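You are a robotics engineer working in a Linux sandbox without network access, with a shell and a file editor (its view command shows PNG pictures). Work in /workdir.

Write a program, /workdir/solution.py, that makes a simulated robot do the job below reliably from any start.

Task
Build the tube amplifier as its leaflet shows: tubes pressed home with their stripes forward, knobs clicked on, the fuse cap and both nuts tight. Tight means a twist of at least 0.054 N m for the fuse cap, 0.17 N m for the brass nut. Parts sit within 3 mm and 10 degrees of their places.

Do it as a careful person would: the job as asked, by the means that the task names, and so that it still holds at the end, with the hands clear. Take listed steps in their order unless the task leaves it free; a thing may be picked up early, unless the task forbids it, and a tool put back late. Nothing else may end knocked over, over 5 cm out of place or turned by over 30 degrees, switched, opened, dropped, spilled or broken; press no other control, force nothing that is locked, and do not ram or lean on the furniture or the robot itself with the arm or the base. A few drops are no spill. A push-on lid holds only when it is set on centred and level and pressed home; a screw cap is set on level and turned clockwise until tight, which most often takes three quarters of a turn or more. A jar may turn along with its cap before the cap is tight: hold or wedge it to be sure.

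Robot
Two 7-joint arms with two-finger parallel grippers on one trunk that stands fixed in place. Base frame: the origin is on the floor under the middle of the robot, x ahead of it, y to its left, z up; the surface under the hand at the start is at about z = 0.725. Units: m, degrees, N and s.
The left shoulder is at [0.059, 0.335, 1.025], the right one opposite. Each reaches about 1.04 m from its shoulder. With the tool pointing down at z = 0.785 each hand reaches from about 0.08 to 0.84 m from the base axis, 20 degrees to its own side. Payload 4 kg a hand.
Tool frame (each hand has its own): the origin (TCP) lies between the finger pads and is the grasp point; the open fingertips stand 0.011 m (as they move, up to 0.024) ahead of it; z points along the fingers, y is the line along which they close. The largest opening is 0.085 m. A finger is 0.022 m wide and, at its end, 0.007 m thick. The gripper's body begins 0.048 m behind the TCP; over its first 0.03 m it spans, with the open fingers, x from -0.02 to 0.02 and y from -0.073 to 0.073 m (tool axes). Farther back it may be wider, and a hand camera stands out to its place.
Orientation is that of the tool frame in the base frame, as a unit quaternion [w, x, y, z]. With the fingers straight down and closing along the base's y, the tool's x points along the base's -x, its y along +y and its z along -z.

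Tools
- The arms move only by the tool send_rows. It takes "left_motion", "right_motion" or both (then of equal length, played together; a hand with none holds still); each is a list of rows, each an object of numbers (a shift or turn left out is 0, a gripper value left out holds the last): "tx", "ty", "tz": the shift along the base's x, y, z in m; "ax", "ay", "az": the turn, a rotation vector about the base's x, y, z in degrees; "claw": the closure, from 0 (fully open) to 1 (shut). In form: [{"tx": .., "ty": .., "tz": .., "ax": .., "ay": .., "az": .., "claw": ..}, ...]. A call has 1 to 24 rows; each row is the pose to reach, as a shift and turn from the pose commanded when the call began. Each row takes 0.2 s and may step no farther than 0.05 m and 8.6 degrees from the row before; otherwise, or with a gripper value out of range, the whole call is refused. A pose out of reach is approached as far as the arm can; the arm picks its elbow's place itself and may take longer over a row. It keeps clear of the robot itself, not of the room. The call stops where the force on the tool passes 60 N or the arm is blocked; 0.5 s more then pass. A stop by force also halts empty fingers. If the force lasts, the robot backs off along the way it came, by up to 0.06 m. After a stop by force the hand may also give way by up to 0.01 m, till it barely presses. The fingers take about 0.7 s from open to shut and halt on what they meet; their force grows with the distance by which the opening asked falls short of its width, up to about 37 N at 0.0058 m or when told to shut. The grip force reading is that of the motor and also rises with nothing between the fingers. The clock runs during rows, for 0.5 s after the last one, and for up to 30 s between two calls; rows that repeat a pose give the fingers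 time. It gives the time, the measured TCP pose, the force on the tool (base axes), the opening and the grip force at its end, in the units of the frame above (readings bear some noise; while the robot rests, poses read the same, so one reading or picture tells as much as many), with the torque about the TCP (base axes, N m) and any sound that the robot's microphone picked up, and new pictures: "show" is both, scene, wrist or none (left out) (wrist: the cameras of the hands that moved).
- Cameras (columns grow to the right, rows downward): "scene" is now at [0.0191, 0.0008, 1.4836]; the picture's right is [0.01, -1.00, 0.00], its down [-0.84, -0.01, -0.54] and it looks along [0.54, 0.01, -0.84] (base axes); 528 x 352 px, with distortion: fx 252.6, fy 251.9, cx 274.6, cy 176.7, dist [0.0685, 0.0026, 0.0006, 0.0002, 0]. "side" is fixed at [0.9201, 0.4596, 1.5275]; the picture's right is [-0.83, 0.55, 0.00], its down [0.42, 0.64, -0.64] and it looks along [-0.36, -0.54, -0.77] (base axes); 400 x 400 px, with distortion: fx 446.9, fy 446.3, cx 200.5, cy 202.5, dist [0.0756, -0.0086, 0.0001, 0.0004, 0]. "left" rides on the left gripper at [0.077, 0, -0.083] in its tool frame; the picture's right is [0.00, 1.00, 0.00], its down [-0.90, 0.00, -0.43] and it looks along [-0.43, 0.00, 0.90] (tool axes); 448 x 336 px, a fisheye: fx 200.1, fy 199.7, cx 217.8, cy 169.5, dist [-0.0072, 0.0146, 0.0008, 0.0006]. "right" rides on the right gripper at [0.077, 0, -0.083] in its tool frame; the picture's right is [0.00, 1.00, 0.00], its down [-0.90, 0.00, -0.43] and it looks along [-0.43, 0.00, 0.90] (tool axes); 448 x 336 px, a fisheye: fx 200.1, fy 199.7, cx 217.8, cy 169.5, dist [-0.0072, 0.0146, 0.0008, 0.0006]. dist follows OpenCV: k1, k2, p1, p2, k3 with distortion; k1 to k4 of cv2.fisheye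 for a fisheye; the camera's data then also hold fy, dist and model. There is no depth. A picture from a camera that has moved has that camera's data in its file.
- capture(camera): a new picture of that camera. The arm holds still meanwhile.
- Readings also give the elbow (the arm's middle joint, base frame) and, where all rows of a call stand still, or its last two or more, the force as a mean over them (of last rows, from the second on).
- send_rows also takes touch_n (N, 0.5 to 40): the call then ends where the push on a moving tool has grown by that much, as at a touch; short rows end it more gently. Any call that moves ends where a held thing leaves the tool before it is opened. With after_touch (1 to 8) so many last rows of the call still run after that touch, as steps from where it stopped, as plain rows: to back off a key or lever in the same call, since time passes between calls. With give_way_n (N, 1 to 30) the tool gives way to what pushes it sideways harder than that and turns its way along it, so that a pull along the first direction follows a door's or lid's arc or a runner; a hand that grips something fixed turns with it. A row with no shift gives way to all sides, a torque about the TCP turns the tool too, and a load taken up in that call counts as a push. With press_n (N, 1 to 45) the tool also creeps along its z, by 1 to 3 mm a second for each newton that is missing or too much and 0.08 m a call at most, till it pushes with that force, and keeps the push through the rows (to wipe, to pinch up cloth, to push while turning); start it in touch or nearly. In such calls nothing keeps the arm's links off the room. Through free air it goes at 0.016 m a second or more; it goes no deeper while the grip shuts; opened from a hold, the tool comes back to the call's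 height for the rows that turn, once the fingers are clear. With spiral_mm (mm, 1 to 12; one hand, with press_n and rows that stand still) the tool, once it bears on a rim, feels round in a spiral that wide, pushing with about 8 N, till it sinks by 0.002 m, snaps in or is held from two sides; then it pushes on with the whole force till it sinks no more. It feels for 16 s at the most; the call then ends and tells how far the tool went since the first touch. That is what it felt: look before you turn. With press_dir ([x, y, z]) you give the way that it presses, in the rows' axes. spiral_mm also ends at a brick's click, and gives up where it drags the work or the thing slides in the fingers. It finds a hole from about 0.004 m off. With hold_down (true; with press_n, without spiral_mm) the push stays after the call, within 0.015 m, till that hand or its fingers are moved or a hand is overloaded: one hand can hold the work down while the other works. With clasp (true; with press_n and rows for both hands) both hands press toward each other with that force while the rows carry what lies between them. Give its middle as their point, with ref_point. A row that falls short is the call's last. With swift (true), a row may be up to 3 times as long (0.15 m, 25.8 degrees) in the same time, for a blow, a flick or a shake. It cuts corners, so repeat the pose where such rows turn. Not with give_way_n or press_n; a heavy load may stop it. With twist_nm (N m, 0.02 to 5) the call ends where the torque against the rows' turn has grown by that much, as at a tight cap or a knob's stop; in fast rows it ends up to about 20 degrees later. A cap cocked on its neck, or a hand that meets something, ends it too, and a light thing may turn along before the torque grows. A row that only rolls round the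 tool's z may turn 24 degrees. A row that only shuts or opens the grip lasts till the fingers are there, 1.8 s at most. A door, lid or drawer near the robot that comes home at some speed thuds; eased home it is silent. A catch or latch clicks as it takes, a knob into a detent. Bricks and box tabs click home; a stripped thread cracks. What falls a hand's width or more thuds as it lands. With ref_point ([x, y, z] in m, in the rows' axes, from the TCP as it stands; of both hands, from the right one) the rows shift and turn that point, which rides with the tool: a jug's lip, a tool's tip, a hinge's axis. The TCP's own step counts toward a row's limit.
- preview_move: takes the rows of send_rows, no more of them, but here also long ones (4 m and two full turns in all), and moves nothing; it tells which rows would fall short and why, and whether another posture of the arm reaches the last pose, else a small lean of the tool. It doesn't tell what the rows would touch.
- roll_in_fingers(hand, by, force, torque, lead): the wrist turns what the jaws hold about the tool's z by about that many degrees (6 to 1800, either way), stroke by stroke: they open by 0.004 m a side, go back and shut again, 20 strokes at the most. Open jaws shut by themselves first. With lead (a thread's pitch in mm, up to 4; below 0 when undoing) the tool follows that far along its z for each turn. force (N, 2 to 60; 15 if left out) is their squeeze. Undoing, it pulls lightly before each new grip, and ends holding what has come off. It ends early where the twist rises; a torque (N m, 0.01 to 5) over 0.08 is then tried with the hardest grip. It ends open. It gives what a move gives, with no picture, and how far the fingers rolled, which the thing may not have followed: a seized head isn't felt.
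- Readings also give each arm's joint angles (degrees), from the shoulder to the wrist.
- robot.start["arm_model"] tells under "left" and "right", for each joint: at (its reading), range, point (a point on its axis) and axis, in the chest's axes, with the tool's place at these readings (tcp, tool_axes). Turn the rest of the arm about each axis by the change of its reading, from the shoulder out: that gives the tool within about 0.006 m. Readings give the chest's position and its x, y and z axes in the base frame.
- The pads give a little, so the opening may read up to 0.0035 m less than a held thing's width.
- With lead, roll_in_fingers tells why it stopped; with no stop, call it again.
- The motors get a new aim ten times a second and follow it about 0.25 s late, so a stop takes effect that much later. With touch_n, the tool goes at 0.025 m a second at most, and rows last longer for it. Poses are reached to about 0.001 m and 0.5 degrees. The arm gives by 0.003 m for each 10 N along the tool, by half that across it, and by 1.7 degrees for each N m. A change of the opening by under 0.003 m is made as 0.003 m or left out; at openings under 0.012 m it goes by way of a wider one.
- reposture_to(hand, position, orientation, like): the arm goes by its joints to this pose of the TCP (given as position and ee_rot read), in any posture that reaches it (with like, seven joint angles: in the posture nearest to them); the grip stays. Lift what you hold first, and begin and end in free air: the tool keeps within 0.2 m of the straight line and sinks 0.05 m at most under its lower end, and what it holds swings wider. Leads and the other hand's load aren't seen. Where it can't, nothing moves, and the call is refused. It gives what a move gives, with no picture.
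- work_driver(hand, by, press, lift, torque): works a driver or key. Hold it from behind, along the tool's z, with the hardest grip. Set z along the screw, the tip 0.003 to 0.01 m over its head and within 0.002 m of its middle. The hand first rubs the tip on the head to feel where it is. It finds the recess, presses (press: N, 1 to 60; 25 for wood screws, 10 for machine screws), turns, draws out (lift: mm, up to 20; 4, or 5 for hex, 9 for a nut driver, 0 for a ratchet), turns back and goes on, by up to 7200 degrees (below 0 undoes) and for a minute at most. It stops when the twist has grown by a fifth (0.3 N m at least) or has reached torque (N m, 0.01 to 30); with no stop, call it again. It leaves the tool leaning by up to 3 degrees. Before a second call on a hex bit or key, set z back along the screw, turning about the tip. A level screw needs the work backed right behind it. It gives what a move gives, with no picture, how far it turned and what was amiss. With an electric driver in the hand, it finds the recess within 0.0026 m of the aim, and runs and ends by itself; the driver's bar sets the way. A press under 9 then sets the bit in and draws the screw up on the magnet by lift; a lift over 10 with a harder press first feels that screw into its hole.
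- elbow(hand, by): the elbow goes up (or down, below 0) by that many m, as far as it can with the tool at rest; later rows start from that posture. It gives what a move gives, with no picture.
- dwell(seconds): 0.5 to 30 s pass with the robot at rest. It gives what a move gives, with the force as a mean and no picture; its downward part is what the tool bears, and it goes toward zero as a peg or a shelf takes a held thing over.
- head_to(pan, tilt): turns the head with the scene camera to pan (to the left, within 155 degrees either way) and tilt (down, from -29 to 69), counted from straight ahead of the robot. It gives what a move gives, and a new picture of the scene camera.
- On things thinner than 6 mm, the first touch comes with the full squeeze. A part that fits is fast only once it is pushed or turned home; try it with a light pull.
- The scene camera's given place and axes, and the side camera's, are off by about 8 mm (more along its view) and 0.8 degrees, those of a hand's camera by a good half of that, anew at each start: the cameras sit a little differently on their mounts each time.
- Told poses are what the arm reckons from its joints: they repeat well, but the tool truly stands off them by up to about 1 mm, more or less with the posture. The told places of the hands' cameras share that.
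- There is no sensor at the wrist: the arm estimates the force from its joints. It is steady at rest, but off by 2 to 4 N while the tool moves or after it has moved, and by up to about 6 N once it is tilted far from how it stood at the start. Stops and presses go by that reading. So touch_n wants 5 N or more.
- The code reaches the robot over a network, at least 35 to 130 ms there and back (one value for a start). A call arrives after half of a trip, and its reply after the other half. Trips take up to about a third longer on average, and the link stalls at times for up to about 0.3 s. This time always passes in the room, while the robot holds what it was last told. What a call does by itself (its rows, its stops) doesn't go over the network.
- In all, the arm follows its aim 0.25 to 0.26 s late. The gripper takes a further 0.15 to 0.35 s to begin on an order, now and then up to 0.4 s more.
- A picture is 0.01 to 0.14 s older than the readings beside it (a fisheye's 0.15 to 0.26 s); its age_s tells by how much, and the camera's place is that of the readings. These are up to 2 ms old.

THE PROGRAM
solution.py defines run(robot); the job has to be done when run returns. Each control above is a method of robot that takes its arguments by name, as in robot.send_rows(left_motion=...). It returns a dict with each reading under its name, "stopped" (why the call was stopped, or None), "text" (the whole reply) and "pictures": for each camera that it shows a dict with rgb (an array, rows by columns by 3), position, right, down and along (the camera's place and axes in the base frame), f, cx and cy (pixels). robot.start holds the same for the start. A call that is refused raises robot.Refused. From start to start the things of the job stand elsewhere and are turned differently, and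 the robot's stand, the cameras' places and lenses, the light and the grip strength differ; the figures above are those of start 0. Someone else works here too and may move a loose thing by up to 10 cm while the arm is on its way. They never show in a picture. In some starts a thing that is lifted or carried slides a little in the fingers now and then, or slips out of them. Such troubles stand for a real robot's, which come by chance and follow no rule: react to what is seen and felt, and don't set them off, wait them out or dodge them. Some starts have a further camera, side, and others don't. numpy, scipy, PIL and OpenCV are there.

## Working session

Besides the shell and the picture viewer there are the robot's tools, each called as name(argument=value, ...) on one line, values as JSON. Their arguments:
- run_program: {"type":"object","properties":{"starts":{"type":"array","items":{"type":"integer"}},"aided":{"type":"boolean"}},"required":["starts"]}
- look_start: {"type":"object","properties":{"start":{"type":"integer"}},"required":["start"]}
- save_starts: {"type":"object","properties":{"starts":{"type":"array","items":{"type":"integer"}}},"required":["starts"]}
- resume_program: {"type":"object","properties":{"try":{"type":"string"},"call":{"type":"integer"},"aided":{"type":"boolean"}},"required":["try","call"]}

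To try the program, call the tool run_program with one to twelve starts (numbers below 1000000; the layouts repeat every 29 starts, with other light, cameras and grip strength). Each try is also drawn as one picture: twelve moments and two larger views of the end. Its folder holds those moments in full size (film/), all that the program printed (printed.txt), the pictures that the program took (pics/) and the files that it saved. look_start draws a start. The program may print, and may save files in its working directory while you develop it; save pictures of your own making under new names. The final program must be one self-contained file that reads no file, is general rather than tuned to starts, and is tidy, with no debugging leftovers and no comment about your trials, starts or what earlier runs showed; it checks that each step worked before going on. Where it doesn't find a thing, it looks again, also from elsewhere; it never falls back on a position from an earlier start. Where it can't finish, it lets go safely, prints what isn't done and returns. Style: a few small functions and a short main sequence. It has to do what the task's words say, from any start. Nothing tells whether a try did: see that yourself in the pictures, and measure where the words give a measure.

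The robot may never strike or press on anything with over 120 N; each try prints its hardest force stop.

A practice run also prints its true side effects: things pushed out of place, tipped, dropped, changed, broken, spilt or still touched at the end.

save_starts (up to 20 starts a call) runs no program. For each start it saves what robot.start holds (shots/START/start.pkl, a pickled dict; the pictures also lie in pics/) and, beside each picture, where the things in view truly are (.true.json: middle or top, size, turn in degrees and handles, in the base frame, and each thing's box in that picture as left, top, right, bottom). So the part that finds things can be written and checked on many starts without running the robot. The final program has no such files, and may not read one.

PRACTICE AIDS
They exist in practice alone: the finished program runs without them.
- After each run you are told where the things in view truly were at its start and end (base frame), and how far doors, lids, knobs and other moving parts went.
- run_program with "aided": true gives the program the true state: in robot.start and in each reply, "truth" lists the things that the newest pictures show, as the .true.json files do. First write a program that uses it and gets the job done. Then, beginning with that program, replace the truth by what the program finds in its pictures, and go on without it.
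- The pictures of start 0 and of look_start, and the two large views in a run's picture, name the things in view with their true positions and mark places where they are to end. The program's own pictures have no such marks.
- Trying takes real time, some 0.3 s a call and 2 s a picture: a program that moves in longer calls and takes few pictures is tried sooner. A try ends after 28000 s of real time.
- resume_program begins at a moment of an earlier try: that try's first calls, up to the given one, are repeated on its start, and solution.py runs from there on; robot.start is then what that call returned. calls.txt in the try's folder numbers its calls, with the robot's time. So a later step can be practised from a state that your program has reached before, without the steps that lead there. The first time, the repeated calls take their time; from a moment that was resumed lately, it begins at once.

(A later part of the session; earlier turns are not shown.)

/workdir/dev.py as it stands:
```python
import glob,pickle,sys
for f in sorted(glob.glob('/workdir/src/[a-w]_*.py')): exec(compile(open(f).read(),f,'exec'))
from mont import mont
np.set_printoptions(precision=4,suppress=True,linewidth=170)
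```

```bash
cd /workdir && sed -n 244,380p src/f_parts.py
```

```text
    points = places[:, None] + kind.hull @ frames.transpose(0, 2, 1)
    return np.min([floor.distance(points).min(1) for floor in floors], 0)


def evolve(score, places, frames, shift, twist, rounds, keep):
    """Improve the poses by random shifts and turns (spreads along the base's axes) that shrink from round to round."""
    random, scores = np.random.default_rng(0), score(places, frames)
    for step in 0.62 ** np.arange(rounds):
        best = np.argsort(-scores)[:keep]
        size = (len(best), 240 // keep, 3)
        steps = step * random.uniform(0.2, 1.3, size[:2] + (1,))
        places = places[best, None] + random.normal(size=size) * shift * steps * (np.arange(size[1]) > 0)[:, None]
        turns = random.normal(size=size) * np.radians(twist) * steps * (np.arange(size[1]) > 0)[:, None]
        frames = Rotation.from_rotvec(turns.reshape(-1, 3)).as_matrix().reshape(size + (3,)) @ frames[best, None]
        scores = score(places.reshape(-1, 3), frames.reshape(-1, 3, 3)).reshape(size[:2])
        pick = np.arange(len(best)), scores.argmax(1)
        places, frames, scores = places[pick], frames[pick], scores[pick]
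    return places, frames


def rated(kind, at, axes, views):
    poses = kind, at[None], axes[None], views
    usual = 0.8 if kind in TUBES + (FUSE_END, SPACER) else 1.12
    return Part(kind, at, axes, (colour_match(*poses)[1][0] + 1.3 * edge_match(*poses)[1][0]) / usual)


def scorer(kind, views, floors, lines):
    """A function that scores poses by their colours, by their lines with this weight, and by how they rest."""
    area = kind.size.max() * kind.width * 1e6

    def score(places, frames):
        askew = np.abs(frames[:, 2, 2]) * np.sqrt(1 - np.minimum(frames[:, 2, 2] ** 2, 1))
        doubt = 0.25 * np.tanh(np.abs(afloat(kind, places, frames, floors)) / 0.005) ** 1.5 + 0.06 * np.minimum(askew / 0.2, 1)
        doubt += 0.01 * (1 - frames[:, 2, 2]) + 0.3 * (frames[:, 2, 2] < -0.5) * (kind in TUBES)
        total = colour_match(kind, places, frames, views)[0] / area - doubt
        return total + lines * edge_match(kind, places, frames, views)[0] / np.sqrt(area) if lines else total

    return score


def settle(kind, places, frames, views, floors):
    """The best pose near these."""
    places, frames = evolve(scorer(kind, views, floors, 0.6), places, frames, 0.002, 7, 3, min(len(places), 16))
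    places, frames = evolve(scorer(kind, views, floors, 1.2), places, frames, 0.001, 4, 5, min(len(places), 3))
    best = scorer(kind, views, floors, 1.2)(places, frames).argmax()
    return rated(kind, places[best], frames[best], views)


def fit_part(kind, views, near, reach, floors, height=0, guess=None):
    """The best pose of such a part, lying anyhow on the floors with the point at this height on its axis near a place."""
    random, count = np.random.default_rng(1), 1200
    tilts = random.choice([0, 0, 0, 90, 90, 90, 90, 180, 20, 35, 55, 75, 105, 150], count)
    angles = np.c_[random.uniform(0, 360, count), tilts, random.choice([0, 90], count)]
    frames = Rotation.from_euler('ZYZ', angles, degrees=True).as_matrix()
    places = near + random.normal(size=(count, 3)) * [reach / 2, reach / 2, 0] - frames[:, :, 2] * height / 1000
    places[:, 2] = near[2] + kind.height
    for _ in range(4):
        places[:, 2] -= afloat(kind, places, frames, floors)
    places, frames = evolve(scorer(kind, views, floors, 0), places, frames, reach / 3, 14, 3, 16)
    if guess:
        places[-1], frames[-1] = guess.at, guess.axes
    return settle(kind, places, frames, views, floors)


def polish(part, views, shift):
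    """The part, shifted a little so that its lines lie on the edges in the views."""
    def score(places, frames):
        return edge_match(part.kind, places, frames, views)[0]

    return Part(part.kind, evolve(score, part.at[None], part.axes[None], shift, 0, 4, 1)[0][0], part.axes)


def material_map(view, material):
    return np.split(view.evidence, len(MATERIALS))[list(MATERIALS).index(material)]


def mosaic(views, grid, material):
    """The evidence for a material at a grid of points, mostly from the nearest views."""
    total = weight = 0
    for view in views:
        nearness = (3 * np.linalg.norm(grid - view.pose()[0], axis=-1)) ** -6
        total = total + nearness * view.sample(grid, material_map(view, material))
        weight = weight + nearness * view.sample(grid, view.clear)
    return (total / (weight + 0.003)).astype(np.float32)


def blobs(views, sign, grid, known):
    """Places (strength, point) of a level grid where there is a blob of a material, and none of the known solids."""
    material, radius, _ = sign
    free = np.all([solid.distance(grid * [1, 1, 0] + UP * solid.at[2]) > 0.004 for solid in known], 0)
    image = np.where(free, mosaic(views, grid, material), np.float32(-0.6))
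    strength = cv2.GaussianBlur(image, (0, 0), radius / 5) - cv2.GaussianBlur(image, (0, 0), radius / 1.5)
    tops = (strength == cv2.dilate(strength, np.ones((7, 7)))) & (strength > 0.2) & free
    steps = [np.round(1.25 * radius * heading(angle)[:2]).astype(int) for angle in range(0, 180, 10)]
    ridge = np.max([np.minimum(np.roll(strength, step, (0, 1)), np.roll(strength, -step, (0, 1))) for step in steps], 0)
    return list(zip((strength - 0.8 * np.maximum(ridge, 0))[tops], grid[tops]))


def best_views(views, point, count, screens):
    """A few near views that show the point from different sides, past the screens."""
    def cost(view):
        way = view.pose()[0] - point
        around = point + np.array([[heading(a) * 0.012 for a in range(0, 360, 60)]])
        alike = sum(max(0, 1 - angle_between(way, other.pose()[0] - point) / 35) for other in chosen)
        hidden = 1 - view.sample(around, view.clear).mean() + 0.3 * screened(point, view.pose()[0], screens)
        return np.linalg.norm(way) + 0.15 * alike + hidden

    chosen = []
    for _ in range(min(count, len(views))):
        view = min((view for view in views if view not in chosen), key=cost)
        chosen += [view] if cost(view) < 0.8 or not chosen else []
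    return chosen


def pointer_shows(knob, end, views):
    """Above 0 where this end (1 or -1) of a knob shows a white pointer, below 0 where it shows none."""
    spokes = np.array([[heading(a) * r for r in np.arange(0.004, 0.0095, 0.001)] for a in range(0, 360, 6)])
    face = knob.at + (spokes + UP * end * KNOB.height / 2) @ knob.axes.T
    total = 0
    for view in views:
        facing = unit(view.pose()[0] - knob.at) @ knob.axes[:, 2] * end
        light = np.median(np.log(view.sample(face)[..., 2] + 10), 1)
        streak = light - np.maximum(np.roll(light, 6), np.roll(light, -6))
        total += max(facing - 0.3, 0) * view.sample(face, view.clear).mean() * np.clip(streak.max() - 0.25, -0.2, 0.4)
    return total


def mouth_shows(cover, views):
    """How much darker the cover's lower face looks on the side nearer to a camera; about 0 for a closed face."""
    face = plane_grid(cover.at - cover.axes[:, 2] * COVER.height / 2, cover.axes, 0.022, 0.014, 0.001)
    contrasts = [0]
    for view in views:
        way = unit(face[14, 22] - view.pose()[0]) @ cover.axes
        if way[2] > 0.25 and view.sample(face, view.clear).mean() > 0.9:
            red = np.log(view.sample(face)[..., 0] + 8)
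            contrasts.append(np.sign(way[1]) * (np.median(red[-8:]) - np.median(red[:8])))
    return max(contrasts)
```

```bash
cd /workdir && cat src/h_hold.py src/i_handle.py
```

```text
class Seat:
    """Where a part is to sit, in the chassis's frame: the height of its foot, that at which the foot first meets its
    place, and how much of the way down it is screwed."""

    def __init__(self, kind, name, place, height, rim, thread=0.0):
        self.kind, self.name, self.foot, self.drop, self.thread = kind, name, np.r_[place[:2], height], rim - height, thread
        self.spins = [0] if kind in TUBES else range(0, 360, 15 if kind.round else 180)

    def part(self, spin=0):
        return Part(self.kind, self.foot + UP * self.kind.height / 2, turn(UP, spin))

    def solids(self):
        if self.kind is LARGE_TUBE:
            return [post(self.foot, radius, height) for radius, height in ((0.019, 0.071), (0.016, 0.081), (0.0133, 0.097))]
        part = self.part()
        return [Solid(part.at, part.axes, part.kind.size / 2 - 0.0012 * (self.kind is SMALL_TUBE), part.kind.round)]


class Hold(Part):
    """A part's pose in the tool's frame. width is what lies between the fingers, style tells where they are on it."""

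    def __init__(self, kind, at, axes, width, style):
        super().__init__(kind, at, axes)
        self.width, self.style = width, style

    @property
    def lean(self):
        """The tool's tilt when the part is upright."""
        return angle_about(Y, self.axes[:, 2], -UP)

    def posed(self, at, axes):
        return Hold(self.kind, at, axes, self.width, self.style)

    def spun(self, degrees):
        return self.posed(self.at, self.axes @ turn(UP, degrees))

    def tool_for(self, part):
        axes = part.axes @ self.axes.T
        return part.at - axes @ self.at, axes


ANY_LEAN, TOP_LEAN = range(-180, 180, 10), range(-30, 31, 10)
SIDE_LEAN = [side * lean for side in (-1, 1) for lean in range(60, 131, 10)]
# Ways to grip, in mm: style, width, height over the foot, how far the fingertips reach past that point, leans.
GRIPS = {
    COVER: [('top', 42, 26, (8, 0), ANY_LEAN), ('long', 74, 20, (8, 0, -8), ANY_LEAN)],
    FUSE: [('top', 6, 28, (3.5,), TOP_LEAN), ('side', 6, 29, (1.5,), SIDE_LEAN + [-50, -40, 40, 50])],
    CAP: [('top', 20, 11, (5, 2, -1), ANY_LEAN)],
    SMALL_TUBE: [('top', 28.8, 55, (8,), TOP_LEAN), ('base', 31, 21, (9, 4), SIDE_LEAN), ('glass', 28.8, 50, (8, 4), SIDE_LEAN)],
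    LARGE_TUBE: [('top', 38, 60, (9,), TOP_LEAN), ('base', 31, 21, (9, 4), SIDE_LEAN), ('glass', 38, 58, (9, 4), SIDE_LEAN)],
    SPACER: [('top', 15.5, 24, (6, 3, 0), ANY_LEAN)],
    PLATE: [('top', 56, 2.5, (5, 1.5), range(-35, 36, 5))],
    NUT: [('top', 22.5, 6, (4, 1.5, -1), ANY_LEAN)],
    KNOB: [('top', 24, 9, (5, 2, -1), ANY_LEAN)],
}
STAGING, PASSING = 2.0, 1.2


@cache
def holds(kind):
    """Pairs (cost, hold) for all the ways to grip a kind of part, but for their spin about its axis."""
    found = []
    for style, width, height, depths, leans in GRIPS[kind]:
        for depth, lean, aside in product(depths, leans, (-0.027, 0.027) if kind is PLATE else (0,)):
            axes = down(0, lean).T @ turn(UP, 90 * (style == 'long'))
            at = UP * (tip_ahead(width / 1000) - depth / 1000) + axes @ [aside, 0, kind.height / 2 - height / 1000]
            found.append((0.08 * (depths[0] - depth), Hold(kind, at, axes, width / 1000, style)))
    return found


def spins(hold):
    return [hold.spun(spin) for spin in range(0, 360, 15 if hold.kind.round else 180)]


def cheapest(choices, extra):
    """Of rows (cost, ...), the one whose cost with extra(...) added is least. extra is asked only where it matters."""
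    best = (np.inf, None)
    for cost, *rest in sorted(choices, key=lambda choice: choice[0]):
        if cost >= best[0]:
            break
        best = min(best, (cost + extra(*rest), rest), key=lambda choice: choice[0])
    return best


def stretch(arm, pose, way):
    """The cost to the arm of a pose and of the way out of it."""
    tilt = angle_between(pose[1][:, 2], -UP)
    return np.inf if tilt > 62 else (tilt / 45) ** 2 + (arm.strain(*pose) + arm.strain(pose[0] + way, pose[1])) / 2


def crowding(pose, opening, way, solids):
    """The cost of what comes near the hand at a pose and on the way out of it."""
    gaps = clearances(hand_balls(opening), [(pose[0] + share * way, pose[1]) for share in (0, 0.15, 0.4, 0.7, 1)], solids).min(0)
    if any(gap < 0 and not solid.loose for gap, solid in zip(gaps, solids)):
        return np.inf
    return np.sum(np.clip(1 - gaps / 0.004, 0, 2.5) ** 2)


def clutter(pose, opening, views):
    """The cost of the fingers standing where no view shows bare floor."""
    points = placed(hand_balls(opening), *pose)[None, :, :3]
    fingers = hand_balls(opening)[:, 2] > -0.035
    bare = np.max([view.sample(points, material_map(view, 'floor'))[0] - 1 + view.sample(points, view.clear)[0] for view in views], 0)
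    return 6 * np.mean(np.clip(-bare, 0, 1)[fingers] * (points[0, fingers, 2] < 0.79))


def seat_plan(arm, hold, seat):
    """The cost of setting a part that is so held on its seat, and the best spin for it there."""
    cell, way = arm.cell, UP * (seat.drop + 0.015)
    if abs(hold.lean) > (52 if seat.kind is FUSE else 36) or hold.style not in ('top', 'side'):
        return np.inf, None
    poses = {spin: hold.tool_for(seat.part(spin).moved(cell.chassis)) for spin in seat.spins}
    solids = cell.obstacles()
    cost, best = cheapest([(stretch(arm, pose, way) + abs(hold.lean) / 40, spin) for spin, pose in poses.items()],
                          lambda spin: crowding(poses[spin], hold.width + 0.006, way, solids))
    return cost, best and best[0]


def free_spots(cell, but=None):
    """The two best places on the bare table before the mat."""
    grid = plane_grid(cell.mat[0] + [-0.25, 0, TABLE_Z], np.eye(3), 0.08, 0.28, 0.02)
    room = np.min([solid.distance(grid + UP * 0.015) for solid in cell.obstacles(but)], 0)
    bare = ndimage.minimum_filter(mosaic(cell.views, grid, 'floor'), 3)
    score = np.minimum(room, 0.11) + 0.05 * np.minimum(bare, 0) - 0.25 * np.hypot(grid[..., 0] - 0.42, 0.5 * grid[..., 1])
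    first = grid.reshape(-1, 3)[score.argmax()]
    return first, grid.reshape(-1, 3)[(score * 1 - (np.linalg.norm(grid - first, axis=2) < 0.1)).argmax()]


def table_plan(arm, hold, spots):
    """The cost of laying a part that is so held on the table, upright if it can stand, and the tool's pose for that."""
    solids, choices = arm.cell.obstacles(), []
    for quarter in (0,) if hold.kind is PLATE else (-1, 1) if hold.kind in TUBES + (FUSE,) else (-1, 0, 1):
        level = wrap(hold.lean - 90 * quarter)
        for spot, azimuth, tilt in product(spots, range(0, 360, 20), {level, np.clip(level, -35, 50)}):
            axes, topple = down(azimuth, tilt), (tilt != level) * (8 + abs(tilt - level) / 10)
            hull = (hold.at + hold.kind.hull @ hold.axes.T) @ axes.T
            at = np.r_[(spot - axes @ hold.at)[:2], spot[2] - hull[:, 2].min()]
            choices.append((stretch(arm, (at, axes), UP * 0.03) + 2.5 * STAGING * abs(quarter) + topple, (at, axes), at + hull))

    def hindrance(pose, hull):
        blocked = min(solid.distance(hull).min() for solid in solids) < 0.01
        return np.inf if blocked else crowding(pose, hold.width + 0.012, -0.04 * pose[1][:, 2], solids + arm.cell.ground())

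    cost, best = cheapest(choices, hindrance)
    return cost, best and best[0]


class Prospects:
    """What it costs, from each way of holding a part, to get it to its seat."""

    def __init__(self, cell, seat):
        self.seat, self.spots = seat, free_spots(cell)
        upright = [hold for _, hold in holds(seat.kind) if abs(hold.lean) < 36]
        self.least = {arm: cheapest([(abs(hold.lean) / 40, each) for hold in upright
                                     for each in (spins(hold) if seat.kind in TUBES else [hold])],
                                    lambda hold: seat_plan(arm, hold, seat)[0])[0] for arm in cell.arms}

    def direct(self, arm, hold):
        return seat_plan(arm, hold, self.seat)[0]

    def staged(self, arm, hold):
        return STAGING + table_plan(arm, hold, self.spots)[0] + min(self.least.values())

    def passed(self, arm, hold):
        """By passing a tube from hand to hand."""
        if hold.style == 'base':
            return PASSING + self.least[arm.other] + 2 * (hold.lean < 0) * (hold.lean > -100)
        return 2 * PASSING + self.least[arm]


def way_out(hold, axes):
    """The shift that takes the open fingers off a part."""
    behind = tip_ahead(hold.width) - (hold.at + hold.kind.hull @ hold.axes.T)[:, 2].min()
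    return -axes[:, 2] * np.clip(behind + 0.015, 0.04, 0.07)


def pick_plan(cell, part, views, seat):
    """The best arm, hold and opening to take a part with, and whether it has to go by way of the table."""
    prospects, kind = Prospects(cell, seat), part.kind
    on_edge = abs(cell.ground()[1].distance(np.r_[part.at[:2], MAT_Z - 0.009]) + 0.001) < 0.016 and part.at[2] < MAT_Z + kind.height / 2 - 0.002
    steady = kind in TUBES + (COVER, FUSE, PLATE) or (part.tilt < 12 and not (on_edge and part.at[2] > TABLE_Z + kind.height / 2 + 0.002))
    solids, choices = cell.ground() + cell.obstacles(but=part), []
    ends = [part] + [Part(kind, part.at, part.axes @ turn(X, 180))] * (kind in SYMMETRIC)

    @cache
    def onward(arm, hold, spun):
        direct = prospects.direct(arm, spun) if steady else np.inf
        if kind in TUBES:
            direct = min(direct, prospects.passed(arm, hold))
        return min((direct, False), (staged(arm, hold) if direct > STAGING else np.inf, True))

    staged = cache(prospects.staged)
    for arm, end, (cost, hold) in product(cell.arms, ends, holds(kind)):
        for spun in spins(hold):
            pose = spun.tool_for(end)
            if pose[1][2, 2] < -0.45 and (effort := stretch(arm, pose, UP * 0.03)) < np.inf:
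                doubt = 0.4 * cell.random.random() * sum(apart(part.at, place) < 0.03 for place in cell.failed_grips)
                choices += [(cost + effort + doubt + narrow, arm, hold, spun, end, min(hold.width + play, MAX_OPENING))
                            for play, narrow in ((0.02, 0), (0.009, 0.6))]

    def hindrance(arm, hold, spun, end, opening):
        pose = spun.tool_for(end)
        cost = crowding(pose, opening, way_out(hold, pose[1]), solids)
        return cost if cost == np.inf else cost + clutter(pose, opening, views) + onward(arm, hold, spun if kind in TUBES else hold)[0]

    _, best = cheapest(choices, hindrance)
    if not best:
        cell.failed_grips.append(part.at)
        raise Trouble(f'no way to grip the {kind.name}')
    arm, hold, spun, end, opening = best
    return arm, spun, spun.tool_for(end), opening, onward(arm, hold, spun if kind in TUBES else hold)[1]


def close_on(arm, hold):
    """Shut the fingers; tell whether they meet something of the right width."""
    return -0.0035 < arm.set_opening(0) - hold.width < 0.003


def let_go(arm, play, way):
    """Open the fingers by so much and take them away."""
    opening, arm.hold = arm.opening, None
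    arm.set_opening(opening + play)
    arm.line(arm.aim[0] + way, step=0.015)


def grasp(arm, part, hold, pose, opening):
    cell, way = arm.cell, way_out(hold, pose[1])
    arm.set_opening(opening)
    travel(arm, pose[0] + way, pose[1])
    if rated(part.kind, part.at, part.axes, [picture(arm)]).merit < 0.28:
        cell.failed_grips.append(part.at)
        raise Trouble(f'the {part.kind.name} is no longer where it was')
    for _ in range(2):
        if arm.line(*pose, step=0.005, touch_n=6):
            arm.line(arm.aim[0] + 0.001 * unit(way))
        if np.linalg.norm(arm.at - pose[0]) < 0.0045:
            break
    short = arm.axes.T @ (pose[0] - arm.at) * [1, 0, 1]
    if np.linalg.norm(short) > 0.0045 or not close_on(arm, hold):
        cell.failed_grips.append(part.at)
        arm.set_opening(opening)
        arm.line(pose[0] + way, step=0.015)
        raise Trouble(f'the grip on the {part.kind.name} failed')
    cell.parts.remove(part)
    arm.hold = hold.posed(hold.at + short, hold.axes)
    arm.line(arm.aim[0] + UP * 0.03, step=0.008)


def put_down(arm):
    """Lay what the hand holds on the bare table."""
    _, pose = table_plan(arm, arm.hold, free_spots(arm.cell))
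    if not pose:
        raise Trouble(f'no place to lay the {arm.hold.kind.name} down')
    travel(arm, pose[0] + UP * 0.022, pose[1])
    for _ in range(2):
        if arm.at[2] > pose[0][2] + 0.0015:
            arm.line(pose[0] - UP * 0.004, step=0.003, touch_n=6)
    part, way = arm.hold.moved((arm.at, arm.axes)), way_out(arm.hold, pose[1])
    part.merit = 2
    arm.cell.parts.append(part)
    let_go(arm, 0.014, way)


def refit_hold(arm, views, shift, twist):
    """The hold as views (in the tool's frame) show it: the part may lie anyhow between the fingers' faces."""
    hold, kind = arm.hold, arm.hold.kind
    size = np.sqrt(kind.size.max() * kind.width) * 1000

    def score(places, frames):
        strayed = np.linalg.norm(places - hold.at, axis=1) / shift + np.degrees(np.linalg.norm(frames[:, :, 2] - hold.axes[:, 2], axis=1)) / twist
        return (colour_match(kind, places, frames, views)[0] / size ** 2 + edge_match(kind, places, frames, views)[0] / size
                - 0.03 * strayed)

    places, frames = evolve(score, hold.at[None], hold.axes[None], np.array([shift, 0, shift]), [0, twist, 0], 7, 1)
    return hold.posed(places[0], frames[0])


def in_tool(arm, view):
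    return view.moved(inverse(arm.at, arm.axes))


def hands_gap(hold, theirs, opening):
    """The least gap between a hand with one hold on a part and the other hand on its way to another."""
    at, axes = theirs.tool_for(hold)
    own = hand_balls(hold.width + 0.016)
    other = np.vstack([placed(hand_balls(opening), at - back * axes[:, 2], axes) for back in (0, 0.02, 0.05)])
    return np.min(np.linalg.norm(own[:, None, :3] - other[:, :3], axis=2) - own[:, 3:] - other[:, 3])


def meeting_plan(arm, offers):
    """Of the offers (cost, hold for the other hand) the best, and where the tube should be held out for it."""
    hold, other, solids = arm.hold, arm.other, arm.cell.in_the_way()
    towards = other.side if hold.style == 'base' else arm.side
    places = []
    for x, z, azimuth, rise, spin in product((0.33, 0.39, 0.45), (0.83, 0.88, 0.94), (55, 80, 105, 130), (15, 35, 55), range(0, 360, 20)):
        axes = frame(heading(azimuth * towards) + UP * np.tan(np.radians(rise)), UP) @ turn(UP, spin)
        tube = Part(hold.kind, np.array([x, 0, z]), axes)
        pose = hold.tool_for(tube)
        if pose[1][2, 2] < -0.3 and (strain := arm.strain(*pose)) < 1:
            places.append((strain + (z - 0.83) / 0.08 + (1 + pose[1][2, 2]) ** 2, tube))

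    def hindrance(theirs, tube):
        own, pose = hold.tool_for(tube), theirs.tool_for(tube)
        rolls = [(own[0], own[1] @ turn(UP, roll)) for roll in range(0, 360, 60 if hold.style == 'top' else 360)]
        poses = [(pose[0] - back * pose[1][:, 2], pose[1]) for back in (0, 0.08)]
        strain = np.inf if pose[1][2, 2] > -0.3 else max(other.strain(*each) for each in poses) + (1 + pose[1][2, 2]) ** 2
        if theirs.style == 'top':
            rolls += [(pose[0], pose[1] @ turn(UP, roll)) for roll in range(60, 360, 60)]
        return strain if strain > 3 or clearances(hand_balls(0.06), rolls + poses, solids).min() > 0.015 else np.inf

    @cache
    def place_for(theirs):
        if hands_gap(hold, theirs, theirs.width + 0.024) < 0.003:
            return np.inf, None
        return cheapest(places, lambda tube: hindrance(theirs, tube))

    least = min([cost for cost, _ in places], default=0)
    _, best = cheapest([(cost + least, theirs) for cost, theirs in offers], lambda theirs: max(place_for(theirs)[0] - least - 0.4, 0))
    if not best:
        raise Trouble(f'the hands cannot meet with the {hold.kind.name}')
    return best[0], place_for(best[0])[1][0]


def meet(arm, offers):
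    """Hold the tube out, and bring the other hand to just short of the best of the offered holds."""
    theirs, tube = meeting_plan(arm, offers)
    travel(arm, *arm.hold.tool_for(tube))
    arm.other.set_opening(theirs.width + 0.024)
    at, axes = theirs.tool_for(tube)
    travel(arm.other, at - 0.08 * axes[:, 2], axes, alone=False)
    return theirs


def hand_over(giver, theirs):
    taker = giver.other
    giver.hold = refit_hold(giver, [in_tool(giver, picture(arm)) for arm in (giver, taker)], 0.004, 12)
    at, axes = theirs.tool_for(giver.hold.moved((giver.at, giver.axes)))
    if taker.strain(at, axes) == np.inf or angle_between(axes[:, 2], taker.axes[:, 2]) > 20:
        return giver
    taker.line(at - 0.07 * axes[:, 2], axes, step=0.015)
    taker.line(at, step=0.005, touch_n=8)
    if np.linalg.norm(taker.at - at) > 0.004 or not close_on(taker, theirs):
        taker.set_opening(theirs.width + 0.024)
        taker.line(at - 0.08 * axes[:, 2], step=0.015)
        raise Trouble(f'the {theirs.kind.name} could not be handed over')
    taker.hold = theirs
    let_go(giver, 0.016, -0.08 * giver.axes[:, 2])
    return taker


def stripe_shows(tube, view):
    """For every other degree round a tube's base, how much of a light streak a view shows there, and how well it sees."""
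    normals = np.array([heading(angle) for angle in range(0, 360, 2)]) @ tube.axes.T
    grid = tube.at + 0.0155 * normals + (np.linspace(0.016, 0.028, 9) - tube.kind.height / 2)[:, None, None] * tube.axes[:, 2]
    light = np.median(view.sample(grid)[..., 1], 0) / 255
    sight = np.clip(np.sum(unit(view.pose()[0] - grid[4]) * normals, 1) - 0.4, 0, 0.3) * view.sample(grid, view.clear).mean(0)
    return light - np.maximum(np.roll(light, 6), np.roll(light, -6)), sight


def read_stripe(arm):
    """Turn the tube before the other hand's camera, to learn how it is held and where its stripe is."""
    roll = arm.side * arm.joints_for(*arm.aim)[0][6]
    at, axes = arm.aim
    views = []
    for wanted in np.arange(-150, 151, 50) * (-1 if roll > 0 else 1):
        arm.glide(arm.swing(arm.aim, (at, axes @ turn(UP, wanted - roll))))
        views.append(in_tool(arm, picture(arm.other)))
    hold = arm.hold = refit_hold(arm, views, 0.003, 6)
    streaks, sights = map(np.array, zip(*[stripe_shows(polish(hold, [view], 0.0008), view) for view in views]))
    streaks = ndimage.gaussian_filter1d(streaks, 1, mode='wrap')
    steady = np.where(sights > 0.05, ndimage.maximum_filter1d(streaks, 5, mode='wrap'), 1).min(0) * (sights.max(0) > 0.05)
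    score = steady + (streaks * sights).sum(0) / (sights.sum(0) + 0.05)
    if score.max() < 0.1:
        raise Trouble(f'the stripe of the {hold.kind.name} was not seen')
    arm.hold = hold.spun(2 * score.argmax() + 90)


def pass_tube(arm, seat):
    """Pass a tube between the hands until one holds it so that it can go in with its stripe forward."""
    prospects, known, met = Prospects(arm.cell, seat), False, False
    for _ in range(7):
        if arm.hold.style == 'base':
            offers = [(cost + prospects.direct(arm.other, each), each) for cost, hold in holds(seat.kind) if hold.style == 'top'
                      for each in spins(hold)]
            offers = offers if known else [(abs(each.lean) / 10, each) for _, each in offers if abs(each.lean) < 15]
        else:
            offers = [(abs(hold.lean - 90) / 30, each) for cost, hold in holds(seat.kind)
                      if hold.style == 'base' and cost == 0 and 65 < hold.lean < 115 for each in spins(hold)[::2]]
        if arm.hold.style == 'top':
            if not met:
                meet(arm, offers)
            read_stripe(arm)
            known = True
            if prospects.direct(arm, arm.hold) < prospects.least[arm] + 1.5:
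                return arm
        arm, met = hand_over(arm, meet(arm, offers)), True
    raise Trouble(f'no good hold on the {seat.kind.name}')


def fetch(cell, seat):
    """The arm that has taken a part for this seat; none if the part first had to be laid down anew."""
    arm = next((arm for arm in cell.arms if arm.hold), None)
    if not arm:
        part, views = locate(cell, seat.kind)
        arm, hold, pose, opening, staged = pick_plan(cell, part, views, seat)
        grasp(arm, part, hold, pose, opening)
        if staged:
            return put_down(arm)
    return pass_tube(arm, seat) if seat.kind in TUBES else arm
```

```bash
cd /workdir && cat src/j_build.py src/z_debug.py; cat ev.py | head -80
```

```text
SEATS = ([Seat(COVER, 'cover', TRANSFORMER, 0, 0.034), Seat(FUSE, 'fuse', FUSE_HOLDER, 0, 0.022),
          Seat(CAP, 'fuse cap', FUSE_HOLDER, 0.0161, 0.032, 0.0026)]
         + [Seat(SMALL_TUBE, f'{name} small tube', SOCKETS[i], 0.002, 0.014) for name, i in (('left', 1), ('right', 2))]
         + [Seat(LARGE_TUBE, f'{name} large tube', SOCKETS[i], 0.002, 0.014) for name, i in (('left', 0), ('right', 3))]
         + [Seat(SPACER, f'{name} spacer', stud, 0, 0.051) for name, stud in zip(('left', 'right'), STUDS)]
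         + [Seat(PLATE, 'guard plate', np.zeros(3), 0.034, 0.099)]
         + [Seat(NUT, f'{name} nut', stud, 0.039, 0.051, 0.006) for name, stud in zip(('left', 'right'), STUDS)]
         + [Seat(KNOB, f'{name} knob', shaft, 0.0035, 0.013) for name, shaft in zip(('left', 'middle', 'right'), SHAFTS)])
# For what is screwed on: its turns, the twist to stop at, and how far the grip is asked to give.
THREADS = {CAP: (2, 0.18, 0.0048), NUT: (6, 0.25, 0.01)}


def find_chassis_again(arm):
    overview(arm.cell)
    if not place_chassis(arm.cell, [view for view, _, _ in view_chassis(arm.cell, [arm])]):
        raise Trouble('the chassis was not found again')


def hover(arm, seat):
    """Bring the part to just over its seat, checking that the chassis is still where it was."""
    cell = arm.cell
    for _ in range(3):
        _, spin = seat_plan(arm, arm.hold, seat)
        if spin is None:
            break
        at, axes = arm.hold.tool_for(seat.part(spin).moved(cell.chassis))
        travel(arm, at + UP * (seat.drop + 0.015), axes)
        if not track_chassis(cell, arm.capture()):
            find_chassis_again(arm.other)
            continue
        at, axes = arm.hold.tool_for(seat.part(spin).moved(cell.chassis))
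        arm.line(at + cell.chassis[1][:, 2] * (seat.drop + 0.006), axes, step=0.005)
        return
    raise Trouble(f'the {seat.name} could not be brought over its place')


def gap(arm, seat):
    """How far the held part is over its seat."""
    part = arm.hold.moved((arm.at, arm.axes)).moved(inverse(*arm.cell.chassis))
    return (part.at - seat.part().at)[2] - seat.thread


def press(arm, poses, force, **options):
    return arm.send(poses, press_n=force, press_dir=list(-arm.cell.chassis[1][:, 2]), **options)


def find_keyway(arm, seat):
    """Turn a tube to and fro on its socket until its key drops in."""
    up, turned = arm.cell.chassis[1][:, 2], 0
    for angle in (8, 0, -8, -16, -24, -16, -8, 0, 8, 16, 24, 16, 8, 0):
        if gap(arm, seat) < 0.005:
            return
        at, axes = arm.aim
        middle, R = at + axes @ arm.hold.at, turn(up, angle - turned)
        press(arm, [(middle + R @ (at - middle), R @ axes)] * 4, 8)
        turned = angle


def lower(arm, seat):
    """Lower the part on to its seat, feeling for the way in where it meets a rim."""
    up, slack = arm.cell.chassis[1][:, 2], 0.0012 if seat.kind is CAP else 0.003
    for attempt in range(4):
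        arm.line(arm.aim[0] - up * (max(gap(arm, seat), 0) + 0.003), step=0.004, touch_n=6)
        if gap(arm, seat) < slack + 0.001 * attempt:
            return
        if seat.kind in TUBES and (gap(arm, seat) < 0.0105) != attempt % 2:
            find_keyway(arm, seat)
        else:
            press(arm, [arm.aim] * 4, 9, spiral_mm=3 + attempt)
        arm.ease()
        if gap(arm, seat) < slack + 0.001:
            return
    raise Trouble(f'the {seat.name} does not go on to its place')


def press_home(arm, snaps):
    """Press ever harder until a snap is heard; tell whether it was."""
    for force in (18, 24, 30):
        if arm.cell.snaps == snaps:
            press(arm, [arm.aim] * 6, force)
    arm.ease()
    return arm.cell.snaps > snaps


def press_on_top(arm, seat, snaps):
    """Press a part home with closed fingertips."""
    top = seat.part().moved(arm.cell.chassis).at + UP * seat.kind.height / 2
    arm.set_opening(0)
    at = top - arm.aim[1][:, 2] * tip_ahead(0)
    arm.line(at + UP * 0.012, step=0.01)
    home = arm.touch(at - UP * 0.004) and press_home(arm, snaps)
    arm.line(at + UP * 0.03, step=0.01)
    return home


def upright_plan(cell, place, opening, sweep):
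    """The arm and the tool's pose, upright on the chassis with the TCP at a place of it, with room to roll by the sweep."""
    at, up, solids = cell.chassis[0] + cell.chassis[1] @ place, cell.chassis[1][:, 2], cell.obstacles()

    def poses(azimuth):
        return [(at, cell.chassis[1] @ down(azimuth + turned)) for turned in range(0, -sweep - 1, -30)]

    choices = [(max(stretch(arm, pose, 0.03 * up) for pose in poses(azimuth)) + 0.3 * (arm.at[2] > 0.92), arm, azimuth)
               for arm in cell.arms for azimuth in range(0, 360, 15)]
    _, best = cheapest(choices, lambda _, azimuth: max(crowding(pose, opening, 0.03 * up, solids) for pose in poses(azimuth)))
    if not best:
        raise Trouble('no room for an upright hand')
    return best[0], poses(best[1])[0]


def feel_top(cell, seat):
    """How far the top of a part stands over where it should be, felt with the fingertips."""
    opening, up = 0.009 * (seat.kind in (SPACER, NUT)), cell.chassis[1][:, 2]
    place = seat.foot + UP * (seat.kind.height + tip_ahead(opening)) + X * 0.099 * (seat.kind is PLATE)
    arm, (at, axes) = upright_plan(cell, place + UP * 0.005, opening, 0)
    arm.set_opening(opening)
    travel(arm, at + up * 0.025, axes)
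    arm.touch(at - up * 0.011)
    height = (arm.at - at) @ up + 0.005
    arm.line(at + up * 0.03, step=0.012)
    return height


def insert(arm, seat):
    """Set the held part on its seat; press it home if it snaps, else feel whether it is down."""
    cell, snaps, snapping = arm.cell, arm.cell.snaps, seat.kind in TUBES + (KNOB,)
    hover(arm, seat)
    lower(arm, seat)
    home = snapping and press_home(arm, snaps)
    let_go(arm, 0.006, cell.chassis[1][:, 2] * np.linalg.norm(way_out(arm.hold, arm.axes)))
    cell.unsure = seat
    if not (home or (press_on_top(arm, seat, snaps) if snapping else abs(feel_top(cell, seat) - seat.thread) < 0.0028)):
        raise Trouble(f'the {seat.name} is not home')


def screw(cell, seat):
    """Screw a part down by quarter turns until the twist stops several in a row, more of them if that comes early."""
    turns, twist, give = THREADS[seat.kind]
    hold, up = holds(seat.kind)[0][1], cell.chassis[1][:, 2]
    opening, lowest = hold.width + 0.009, seat.foot + UP * (tip_ahead(hold.width) + 0.002 + 0.004 * (seat.kind is CAP))
    arm, (at, axes) = upright_plan(cell, lowest, opening, 90)
    arm.set_opening(opening)
    travel(arm, at + up * 0.035, axes)
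    arm.line(at + up * seat.thread, step=0.005, touch_n=6)
    done, stops, tight = 0, 0, False
    while not tight and done < turns + 3 and abs(arm.set_opening(hold.width - give) - hold.width) < 0.003:
        end = at + up * (seat.thread * max(1 - (done + 0.25) / turns, 0) - 0.001), turn(up, -90) @ axes
        stopped = arm.play(straight(arm.aim, end, turn_step=10), twist_nm=twist)
        turned = angle_between(arm.axes[:, 0], axes[:, 0])
        done, stops = done + turned / 360, stops + 1 if stopped and (turned < 50 or not stops) else 0
        tight = stops >= (2 if done > turns - 0.1 else 4)
        at = at + (arm.at - at) * [0.5, 0.5, 0]
        arm.set_opening(opening)
        if not tight:
            arm.play(straight(arm.aim, (at + up * seat.thread * max(1 - done / turns, 0), axes), turn_step=22.5))
    arm.set_opening(opening)
    arm.line(arm.aim[0] + up * 0.035, step=0.012)
    return tight


def tighten(cell, seat):
    for _ in range(3):
        if screw(cell, seat) and abs(feel_top(cell, seat)) < 0.002:
            return
    raise Trouble(f'the {seat.name} did not get tight')


def recover(cell, keep=()):
    """Free the hands of all but the kinds to keep, and note where a lost part is to be looked for."""
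    for arm in cell.arms:
        if arm.hold and arm.opening < 0.6 * arm.hold.width:
            lost, arm.hold = arm.hold.moved((arm.at, arm.axes)), None
            lost.at[2] -= min(floor.distance(lost.at) for floor in cell.floors()) - lost.kind.width / 2
            cell.parts.append(Part(lost.kind, lost.at, np.eye(3), 2))
        arm.ease()
        if arm.at[2] < 0.9:
            arm.line(arm.aim[0] + UP * 0.04, step=0.01)
    if cell.unsure:
        part, cell.unsure = cell.unsure.part().moved(cell.chassis), None
        cell.parts.append(Part(part.kind, part.at, part.axes, 2))
    for arm in cell.arms:
        if arm.hold and arm.hold.kind not in keep:
            put_down(arm)


def fit(cell, seat):
    """Bring a part to a seat and make it fast there; tell whether that was done."""
    troubles = 0
    for _ in range(12):
        try:
            if troubles:
                recover(cell, TUBES if troubles % 3 else ())
            if arm := fetch(cell, seat):
                insert(arm, seat)
                if seat.kind in THREADS:
                    tighten(cell, seat)
                return True
        except (Trouble, cell.robot.Refused) as trouble:
            print(f'{seat.name}: {trouble}')
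            troubles += 1
    return False


def get_ready(cell):
    """Find the chassis, the mat and the parts, with a second and a third look where the first fails."""
    for attempt in range(3):
        try:
            calibrate(cell, attempt)
            return take_stock(cell)
        except Trouble as trouble:
            print(f'looking round: {trouble}')
    raise Trouble('the work was not found')


def run(robot):
    cell = Cell(robot, SEATS)
    try:
        get_ready(cell)
        while cell.seats and fit(cell, cell.seats[0]):
            seat, cell.unsure = cell.seats.pop(0), None
            cell.fitted += seat.solids()
            cell.parts = [part for part in cell.parts if cell.wanted(part.kind)]
        recover(cell)
        for arm in cell.arms:
            park(arm)
    except (Trouble, robot.Refused) as trouble:
        print(trouble)
    print('Not done: ' + ', '.join(seat.name for seat in cell.seats) if cell.seats else 'The amplifier is built.')


import time, pickle, traceback, builtins
np.set_printoptions(precision=4, suppress=True, linewidth=220)
NAMES = {'cover': 'transformer cover', 'nut': 'brass nut', 'knob': 'amplifier knob'}
class G: cell = None; depth = 0; log = None; ev = None; n = 0; t = 0; truth = []; T0 = time.time(); known = {}
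def log(*a):
    if G.log: builtins.print('[%d %.0fs]' % (G.n, G.t) + ' ' * G.depth, *a, file=G.log, flush=True)
def print(*a):
    log('PRINT', *a)
    if ':' not in str(a[0]) or 'Not done' in str(a[0]): builtins.print(*a)
def mm(v): return np.round(np.asarray(v) * 1000, 1).tolist()
def plain(x):
    if isinstance(x, Hold): return ('Hold', x.kind.name, x.at.copy(), x.axes.copy(), x.width, x.style)
    if isinstance(x, Part): return ('Part', x.kind.name, x.at.copy(), x.axes.copy(), x.merit)
    if isinstance(x, Kind): return ('Kind', x.name)
    if isinstance(x, Seat): return ('Seat', x.name)
    if isinstance(x, Arm): return ('Arm', x.name)
    if isinstance(x, Cell): return ('Cell',)
    if isinstance(x, View): return ('View', x.id, x.told_at, x.told_axes, x.mount.copy(), getattr(x, 'white', None), getattr(x, 'balls', None))
    if isinstance(x, (list, tuple)): return [plain(e) for e in x]
    if isinstance(x, dict): return {k: plain(v) for k, v in x.items()}
    if isinstance(x, np.ndarray): return x.copy()
    return x if isinstance(x, (int, float, str, bool, type(None), np.generic)) else repr(x)
def snapshot():
    c = G.cell
    return plain(dict(mat=c.mat, chassis=c.chassis, parts=c.parts, seats=c.seats, failed_grips=c.failed_grips,
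                      arms=[dict(aim=a.aim, hold=a.hold, mount=a.mount, white=a.white) for a in c.arms],
                      reply={k: v for k, v in c.reply.items() if k not in ('pictures', 'text', 'truth', 'arm_model')}))
def event(name, **kw):
    if G.ev: pickle.dump(dict(name=name, n=G.n, t=G.t, **kw), G.ev); G.ev.flush()
class Spy:
    def __init__(s, r): s.r = r; s.start = r.start; s.Refused = r.Refused
    def __getattr__(s, k):
        def f(**kw):
            out = getattr(s.r, k)(**kw); G.n += 1; G.t = out.get('t', G.t)
            for cam, p in (out.get('pictures') or {}).items(): p['id'] = (G.n, cam)
            if out.get('truth') and out.get('pictures'):
                G.truth = [t for t in out['truth'] if 'centre' in t]; event('truth', truth=G.truth)
                for t in G.truth:
                    if t['name'] in ('amplifier chassis', 'green work mat'): G.known[t['name']] = t
            if k != 'capture': event('call', kind=k, kw=kw, out={a: b for a, b in out.items() if a not in ('pictures', 'truth')})
            opts = {a: b for a, b in kw.items() if not a.endswith('motion') and a != 'press_dir'}
            if k == 'send_rows' and (opts or out['stopped'] or out.get('heard')):
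                h = 'left' if 'left_motion' in kw else 'right'; c = G.cell; a = c.arms[h == 'right']; c.reply = out
                where = mm(a.at)
                if a.hold and c.chassis:
                    p = a.hold.moved((a.at, a.axes)).moved(inverse(*c.chassis)); where = ('foot', mm(p.at - p.axes[:, 2] * p.kind.height / 2))
                log('   .', h[0], opts, where, 'F', out[h + '_contact_force'], 'T', out[h + '_torque'], 'w', out[h + '_width'], (out['stopped'] or '').replace('stopped in ', '')[:90], out.get('heard') or '')
            return out
        return f
_init = View.__init__
def _view_init(s, picture, mount): _init(s, picture, mount); s.id = picture.get('id')
View.__init__ = _view_init
_studied = studied
def studied(view, white, balls): view.white, view.balls = white, balls; return _studied(view, white, balls)
_cell_init = Cell.__init__
def _ci(s, robot, seats): G.cell = s; _cell_init(s, robot, seats)
Cell.__init__ = _ci
def versus(p, truth=None):
    c = [t for t in truth or G.truth if t['name'] == NAMES.get(p.kind.name, p.kind.name)]
    if not c: return 'truth -'
    t = min(c, key=lambda t: np.linalg.norm(t['centre'] - p.at))
    return 'err %s tilt %.0f/%s yaw %.0f/%s' % (mm(p.at - t['centre']), p.tilt, t['tilt'], angle_about(UP, X, p.axes[:, 0]), t['yaw'])
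def show(x):
    if isinstance(x, Hold): return '<hold %s %s lean %.0f at %s>' % (x.kind.name, x.style, x.lean, mm(x.at))
    if isinstance(x, Part): return '<%s %s tilt %.0f m %.2f>' % (x.kind.name, mm(x.at), x.tilt, x.merit)
    if isinstance(x, (Kind, Seat, Arm)): return x.name
    if isinstance(x, Cell): return ''
    if isinstance(x, View): return 'v%s' % (x.id and x.id[0])
    if isinstance(x, np.ndarray): return str(x.round(3).tolist()) if x.ndim == 1 else 'z%s' % x[:, 2].round(2).tolist()
    if isinstance(x, (list, tuple)): return '(' + ' '.join(show(e) for e in x[:8]) + ')'
    return '%.3f' % x if isinstance(x, float) else str(x)[:20]
def held(a): return a.hold and show(a.hold) + ' ' + versus(a.hold.moved((a.at, a.axes)))
def chassis_error():
    c, t = G.cell.chassis, G.known.get('amplifier chassis')
    return t and 'chassis err %s yaw %.1f/%s tilt %.1f/%s' % (mm(c[0] + c[1] @ [0, 0.005, 0.0073] - t['centre']), angle_about(UP, X, c[1][:, 0]), t['yaw'], angle_between(c[1][:, 2], UP), t['tilt'])
def seat_error(seat):
    p = seat.part().moved(G.cell.chassis); return versus(p)
AFTER = dict(overview=lambda r, *a: chassis_error(), calibrate=lambda r, *a: (chassis_error(), [a.mount for a in G.cell.arms], [a.white for a in G.cell.arms]),
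             track_chassis=lambda r, c, v: (chassis_error(), [held(a) for a in c.arms if a.hold]), refit=lambda r, *a: versus(r),
             take_stock=lambda r, *a: (mm(G.cell.mat[0]), angle_about(UP, X, G.cell.mat[1][:, 0]), G.known.get('green work mat'), [show(p) for p in G.cell.parts]),
             check_hold=lambda r, a, *b: held(a), read_stripe=lambda r, a: held(a), refit_hold=lambda r, a, *b: versus(r.moved((a.at, a.axes))),
             feel_top=lambda r, a, seat: ('%.1f mm' % (r * 1000), seat_error(seat)), insert=lambda r, a, seat: seat_error(seat))
def traced(name, keep):
    f = globals()[name]
    def g(*a, **kw):
        before = snapshot() if keep else None; args = plain(a) if keep else None; n0 = G.n; t0 = time.process_time(); mark = len(G.log.buffer_marks) if 0 else 0
        log('>', name, ' '.join(show(x) for x in a)); G.depth += 1
        try: r = f(*a, **kw)
        except BaseException as e:
            G.depth -= 1; log('!', name, repr(e))
            if keep: event(name, n0=n0, args=args, kw=plain(kw), before=before, error=repr(e))
            raise
        G.depth -= 1
        log('<', name, '' if r is None else show(r), 'cpu %.1f' % (time.process_time() - t0), AFTER[name](r, *a) if name in AFTER else '')
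        if keep: event(name, n0=n0, args=args, kw=plain(kw), before=before, after=snapshot(), result=plain(r))
        return r
    globals()[name] = g
for _n in '''overview calibrate place_chassis touch_deck take_stock spot_parts examine refit pick_plan grasp put_down refit_hold meeting_plan hand_over read_stripe
 find_chassis_again hover track_chassis check_hold lower find_keyway press_home press_on_top feel_top insert screw tighten recover fit survey'''.split():
    if _n in globals(): traced(_n, True)
_run = run
def run(robot):
    G.log, G.ev = open('log.txt', 'w'), open('events.pkl', 'wb')
    event('start', start={k: v for k, v in robot.start.items() if k != 'pictures'})
    try:
        _run(Spy(robot))
    except Exception:
        log(traceback.format_exc()); builtins.print(traceback.format_exc()[-700:])
    builtins.print('t %.0f calls %d real %.0f cpu %.0f' % (G.t, G.n, time.time() - G.T0, time.process_time()))
import os; os.environ['OMP_NUM_THREADS']='1'
exec(open('/workdir/dev.py').read())
import json,time
from PIL import Image
KINDS={k.name:k for k in (COVER,FUSE,CAP,SMALL_TUBE,LARGE_TUBE,SPACER,PLATE,NUT,KNOB)}
NAMES={'cover':'transformer cover','nut':'brass nut','knob':'amplifier knob'}
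def mm(v): return np.round(np.asarray(v,float)*1000,1).tolist()
class Stub:
    Refused=Exception
class Run:
    def __init__(s,d,start=None):
        s.dir=d if start is None else '/workdir/runs/%03d_start%d'%(d,start); s.ev=[]; s.name=s.dir.split('/')[-1]
        with open(s.dir+'/events.pkl','rb') as f:
            try:
                while 1: s.ev.append(pickle.load(f))
            except (EOFError,pickle.UnpicklingError): pass
        s.start=s.ev[0]['start']; s.truths={e['n']:e['truth'] for e in s.ev if e['name']=='truth'}; s.cell=None
        s.files=dict(zip([int(l.split()[0]) for l in open(s.dir+'/calls.txt') if l.split()[-1] in('capture','head_to')],sorted(glob.glob(s.dir+'/pics/*.json'),key=lambda f:int(f.split('/')[-1].split('_')[0]))[len(glob.glob(s.dir+'/pics/000*.json')):]))
    def events(s,name): return [e for e in s.ev if e['name']==name]
    def at(s,name,n): return min(s.events(name),key=lambda e:abs(e['n']-n))
    def pic(s,id):
        b=s.files[id[0]][:-5]; assert b.endswith(id[1]); p=json.load(open(b+'.json')); p['rgb']=np.array(Image.open(b+'.png').convert('RGB')); p.setdefault('model',None); return p
    def obj(s,x,study=True):
        if isinstance(x,tuple) and x and isinstance(x[0],str):
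            if x[0]=='Hold': return Hold(KINDS[x[1]],*x[2:])
            if x[0]=='Part': return Part(KINDS[x[1]],*x[2:])
            if x[0]=='Kind': return KINDS[x[1]]
            if x[0]=='Seat': return next(q for q in SEATS if q.name==x[1])
            if x[0]=='Arm': return s.cell.arms[x[1]=='right']
            if x[0]=='Cell': return s.cell
            if x[0]=='View':
                v=View(s.pic(x[1]),x[4]); v.id=x[1]; v.told_at,v.told_axes=x[2],x[3]; v.white,v.balls=x[5],x[6]
                if study and x[5] is not None:
                    w=View(s.pic(x[1]),x[4]); studied(w,x[5],x[6]); v.evidence,v.edges,v.clear=w.evidence,w.edges,w.clear
                return v
        if isinstance(x,list): return [s.obj(e,study) for e in x]
        if isinstance(x,dict): return {k:s.obj(v,study) for k,v in x.items()}
        return x
    def state(s,e,when='before',views=False):
        r=Stub(); r.start=s.start; S=e[when]; c=s.cell=Cell(r,SEATS); c.reply=S['reply']
        c.mat,c.chassis,c.parts,c.seats,c.failed_grips=(s.obj(S[k]) for k in('mat','chassis','parts','seats','failed_grips'))
        c.fitted=[x for q in SEATS if q not in c.seats for x in q.solids()]
        for a,d in zip(c.arms,S['arms']): a.aim,a.hold,a.mount,a.white=tuple(d['aim']),s.obj(d['hold']),d['mount'],d['white']
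        if views: c.views=s.obj(s.events('spot_parts')[0]['args'][1])
        return c
    def truth(s,n): return s.truths[max(k for k in s.truths if k<=n)]
    def true_of(s,p,n):
        c=[t for t in s.truth(n) if t['name']==NAMES.get(p.kind.name,p.kind.name)]
        return min(c,key=lambda t:np.linalg.norm(t['centre']-p.at)) if c else None
def crop(view,parts,point=None,half=40,scale=4,cols=((0,255,0),(255,0,255),(0,255,255)),raw=False):
    point=parts[0].at if point is None else point
    c=np.round(view.project(np.asarray(point,float))).astype(int); im=np.pad(view.rgb,((400,400),(400,400),(0,0))); c=np.clip(c,-300,700)
    im=im[c[1]-half+400:c[1]+half+400,c[0]-half+400:c[0]+half+400]
    im=np.ascontiguousarray(np.clip(cv2.resize(im,None,fx=scale,fy=scale,interpolation=cv2.INTER_CUBIC),0,255).astype(np.uint8))
    for p,col in zip([] if raw else parts,cols*5):
        L=p.kind.lines; eye=(view.pose()[0]-p.at)@p.axes*1000
        a,b=(((eye-L[:,:3])*n).sum(1)>0 for n in(L[:,6:9],L[:,9:12])); ok=(a!=b)|(a&(L[:,12]>0))
        for u in (view.project(p.at+L[ok,:3].astype(float)/1000@p.axes.T)-c+half+0.5)*scale-0.5: cv2.circle(im,(int(u[0]*8),int(u[1]*8)),8,col,-1,cv2.LINE_AA,3)
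    return im
```

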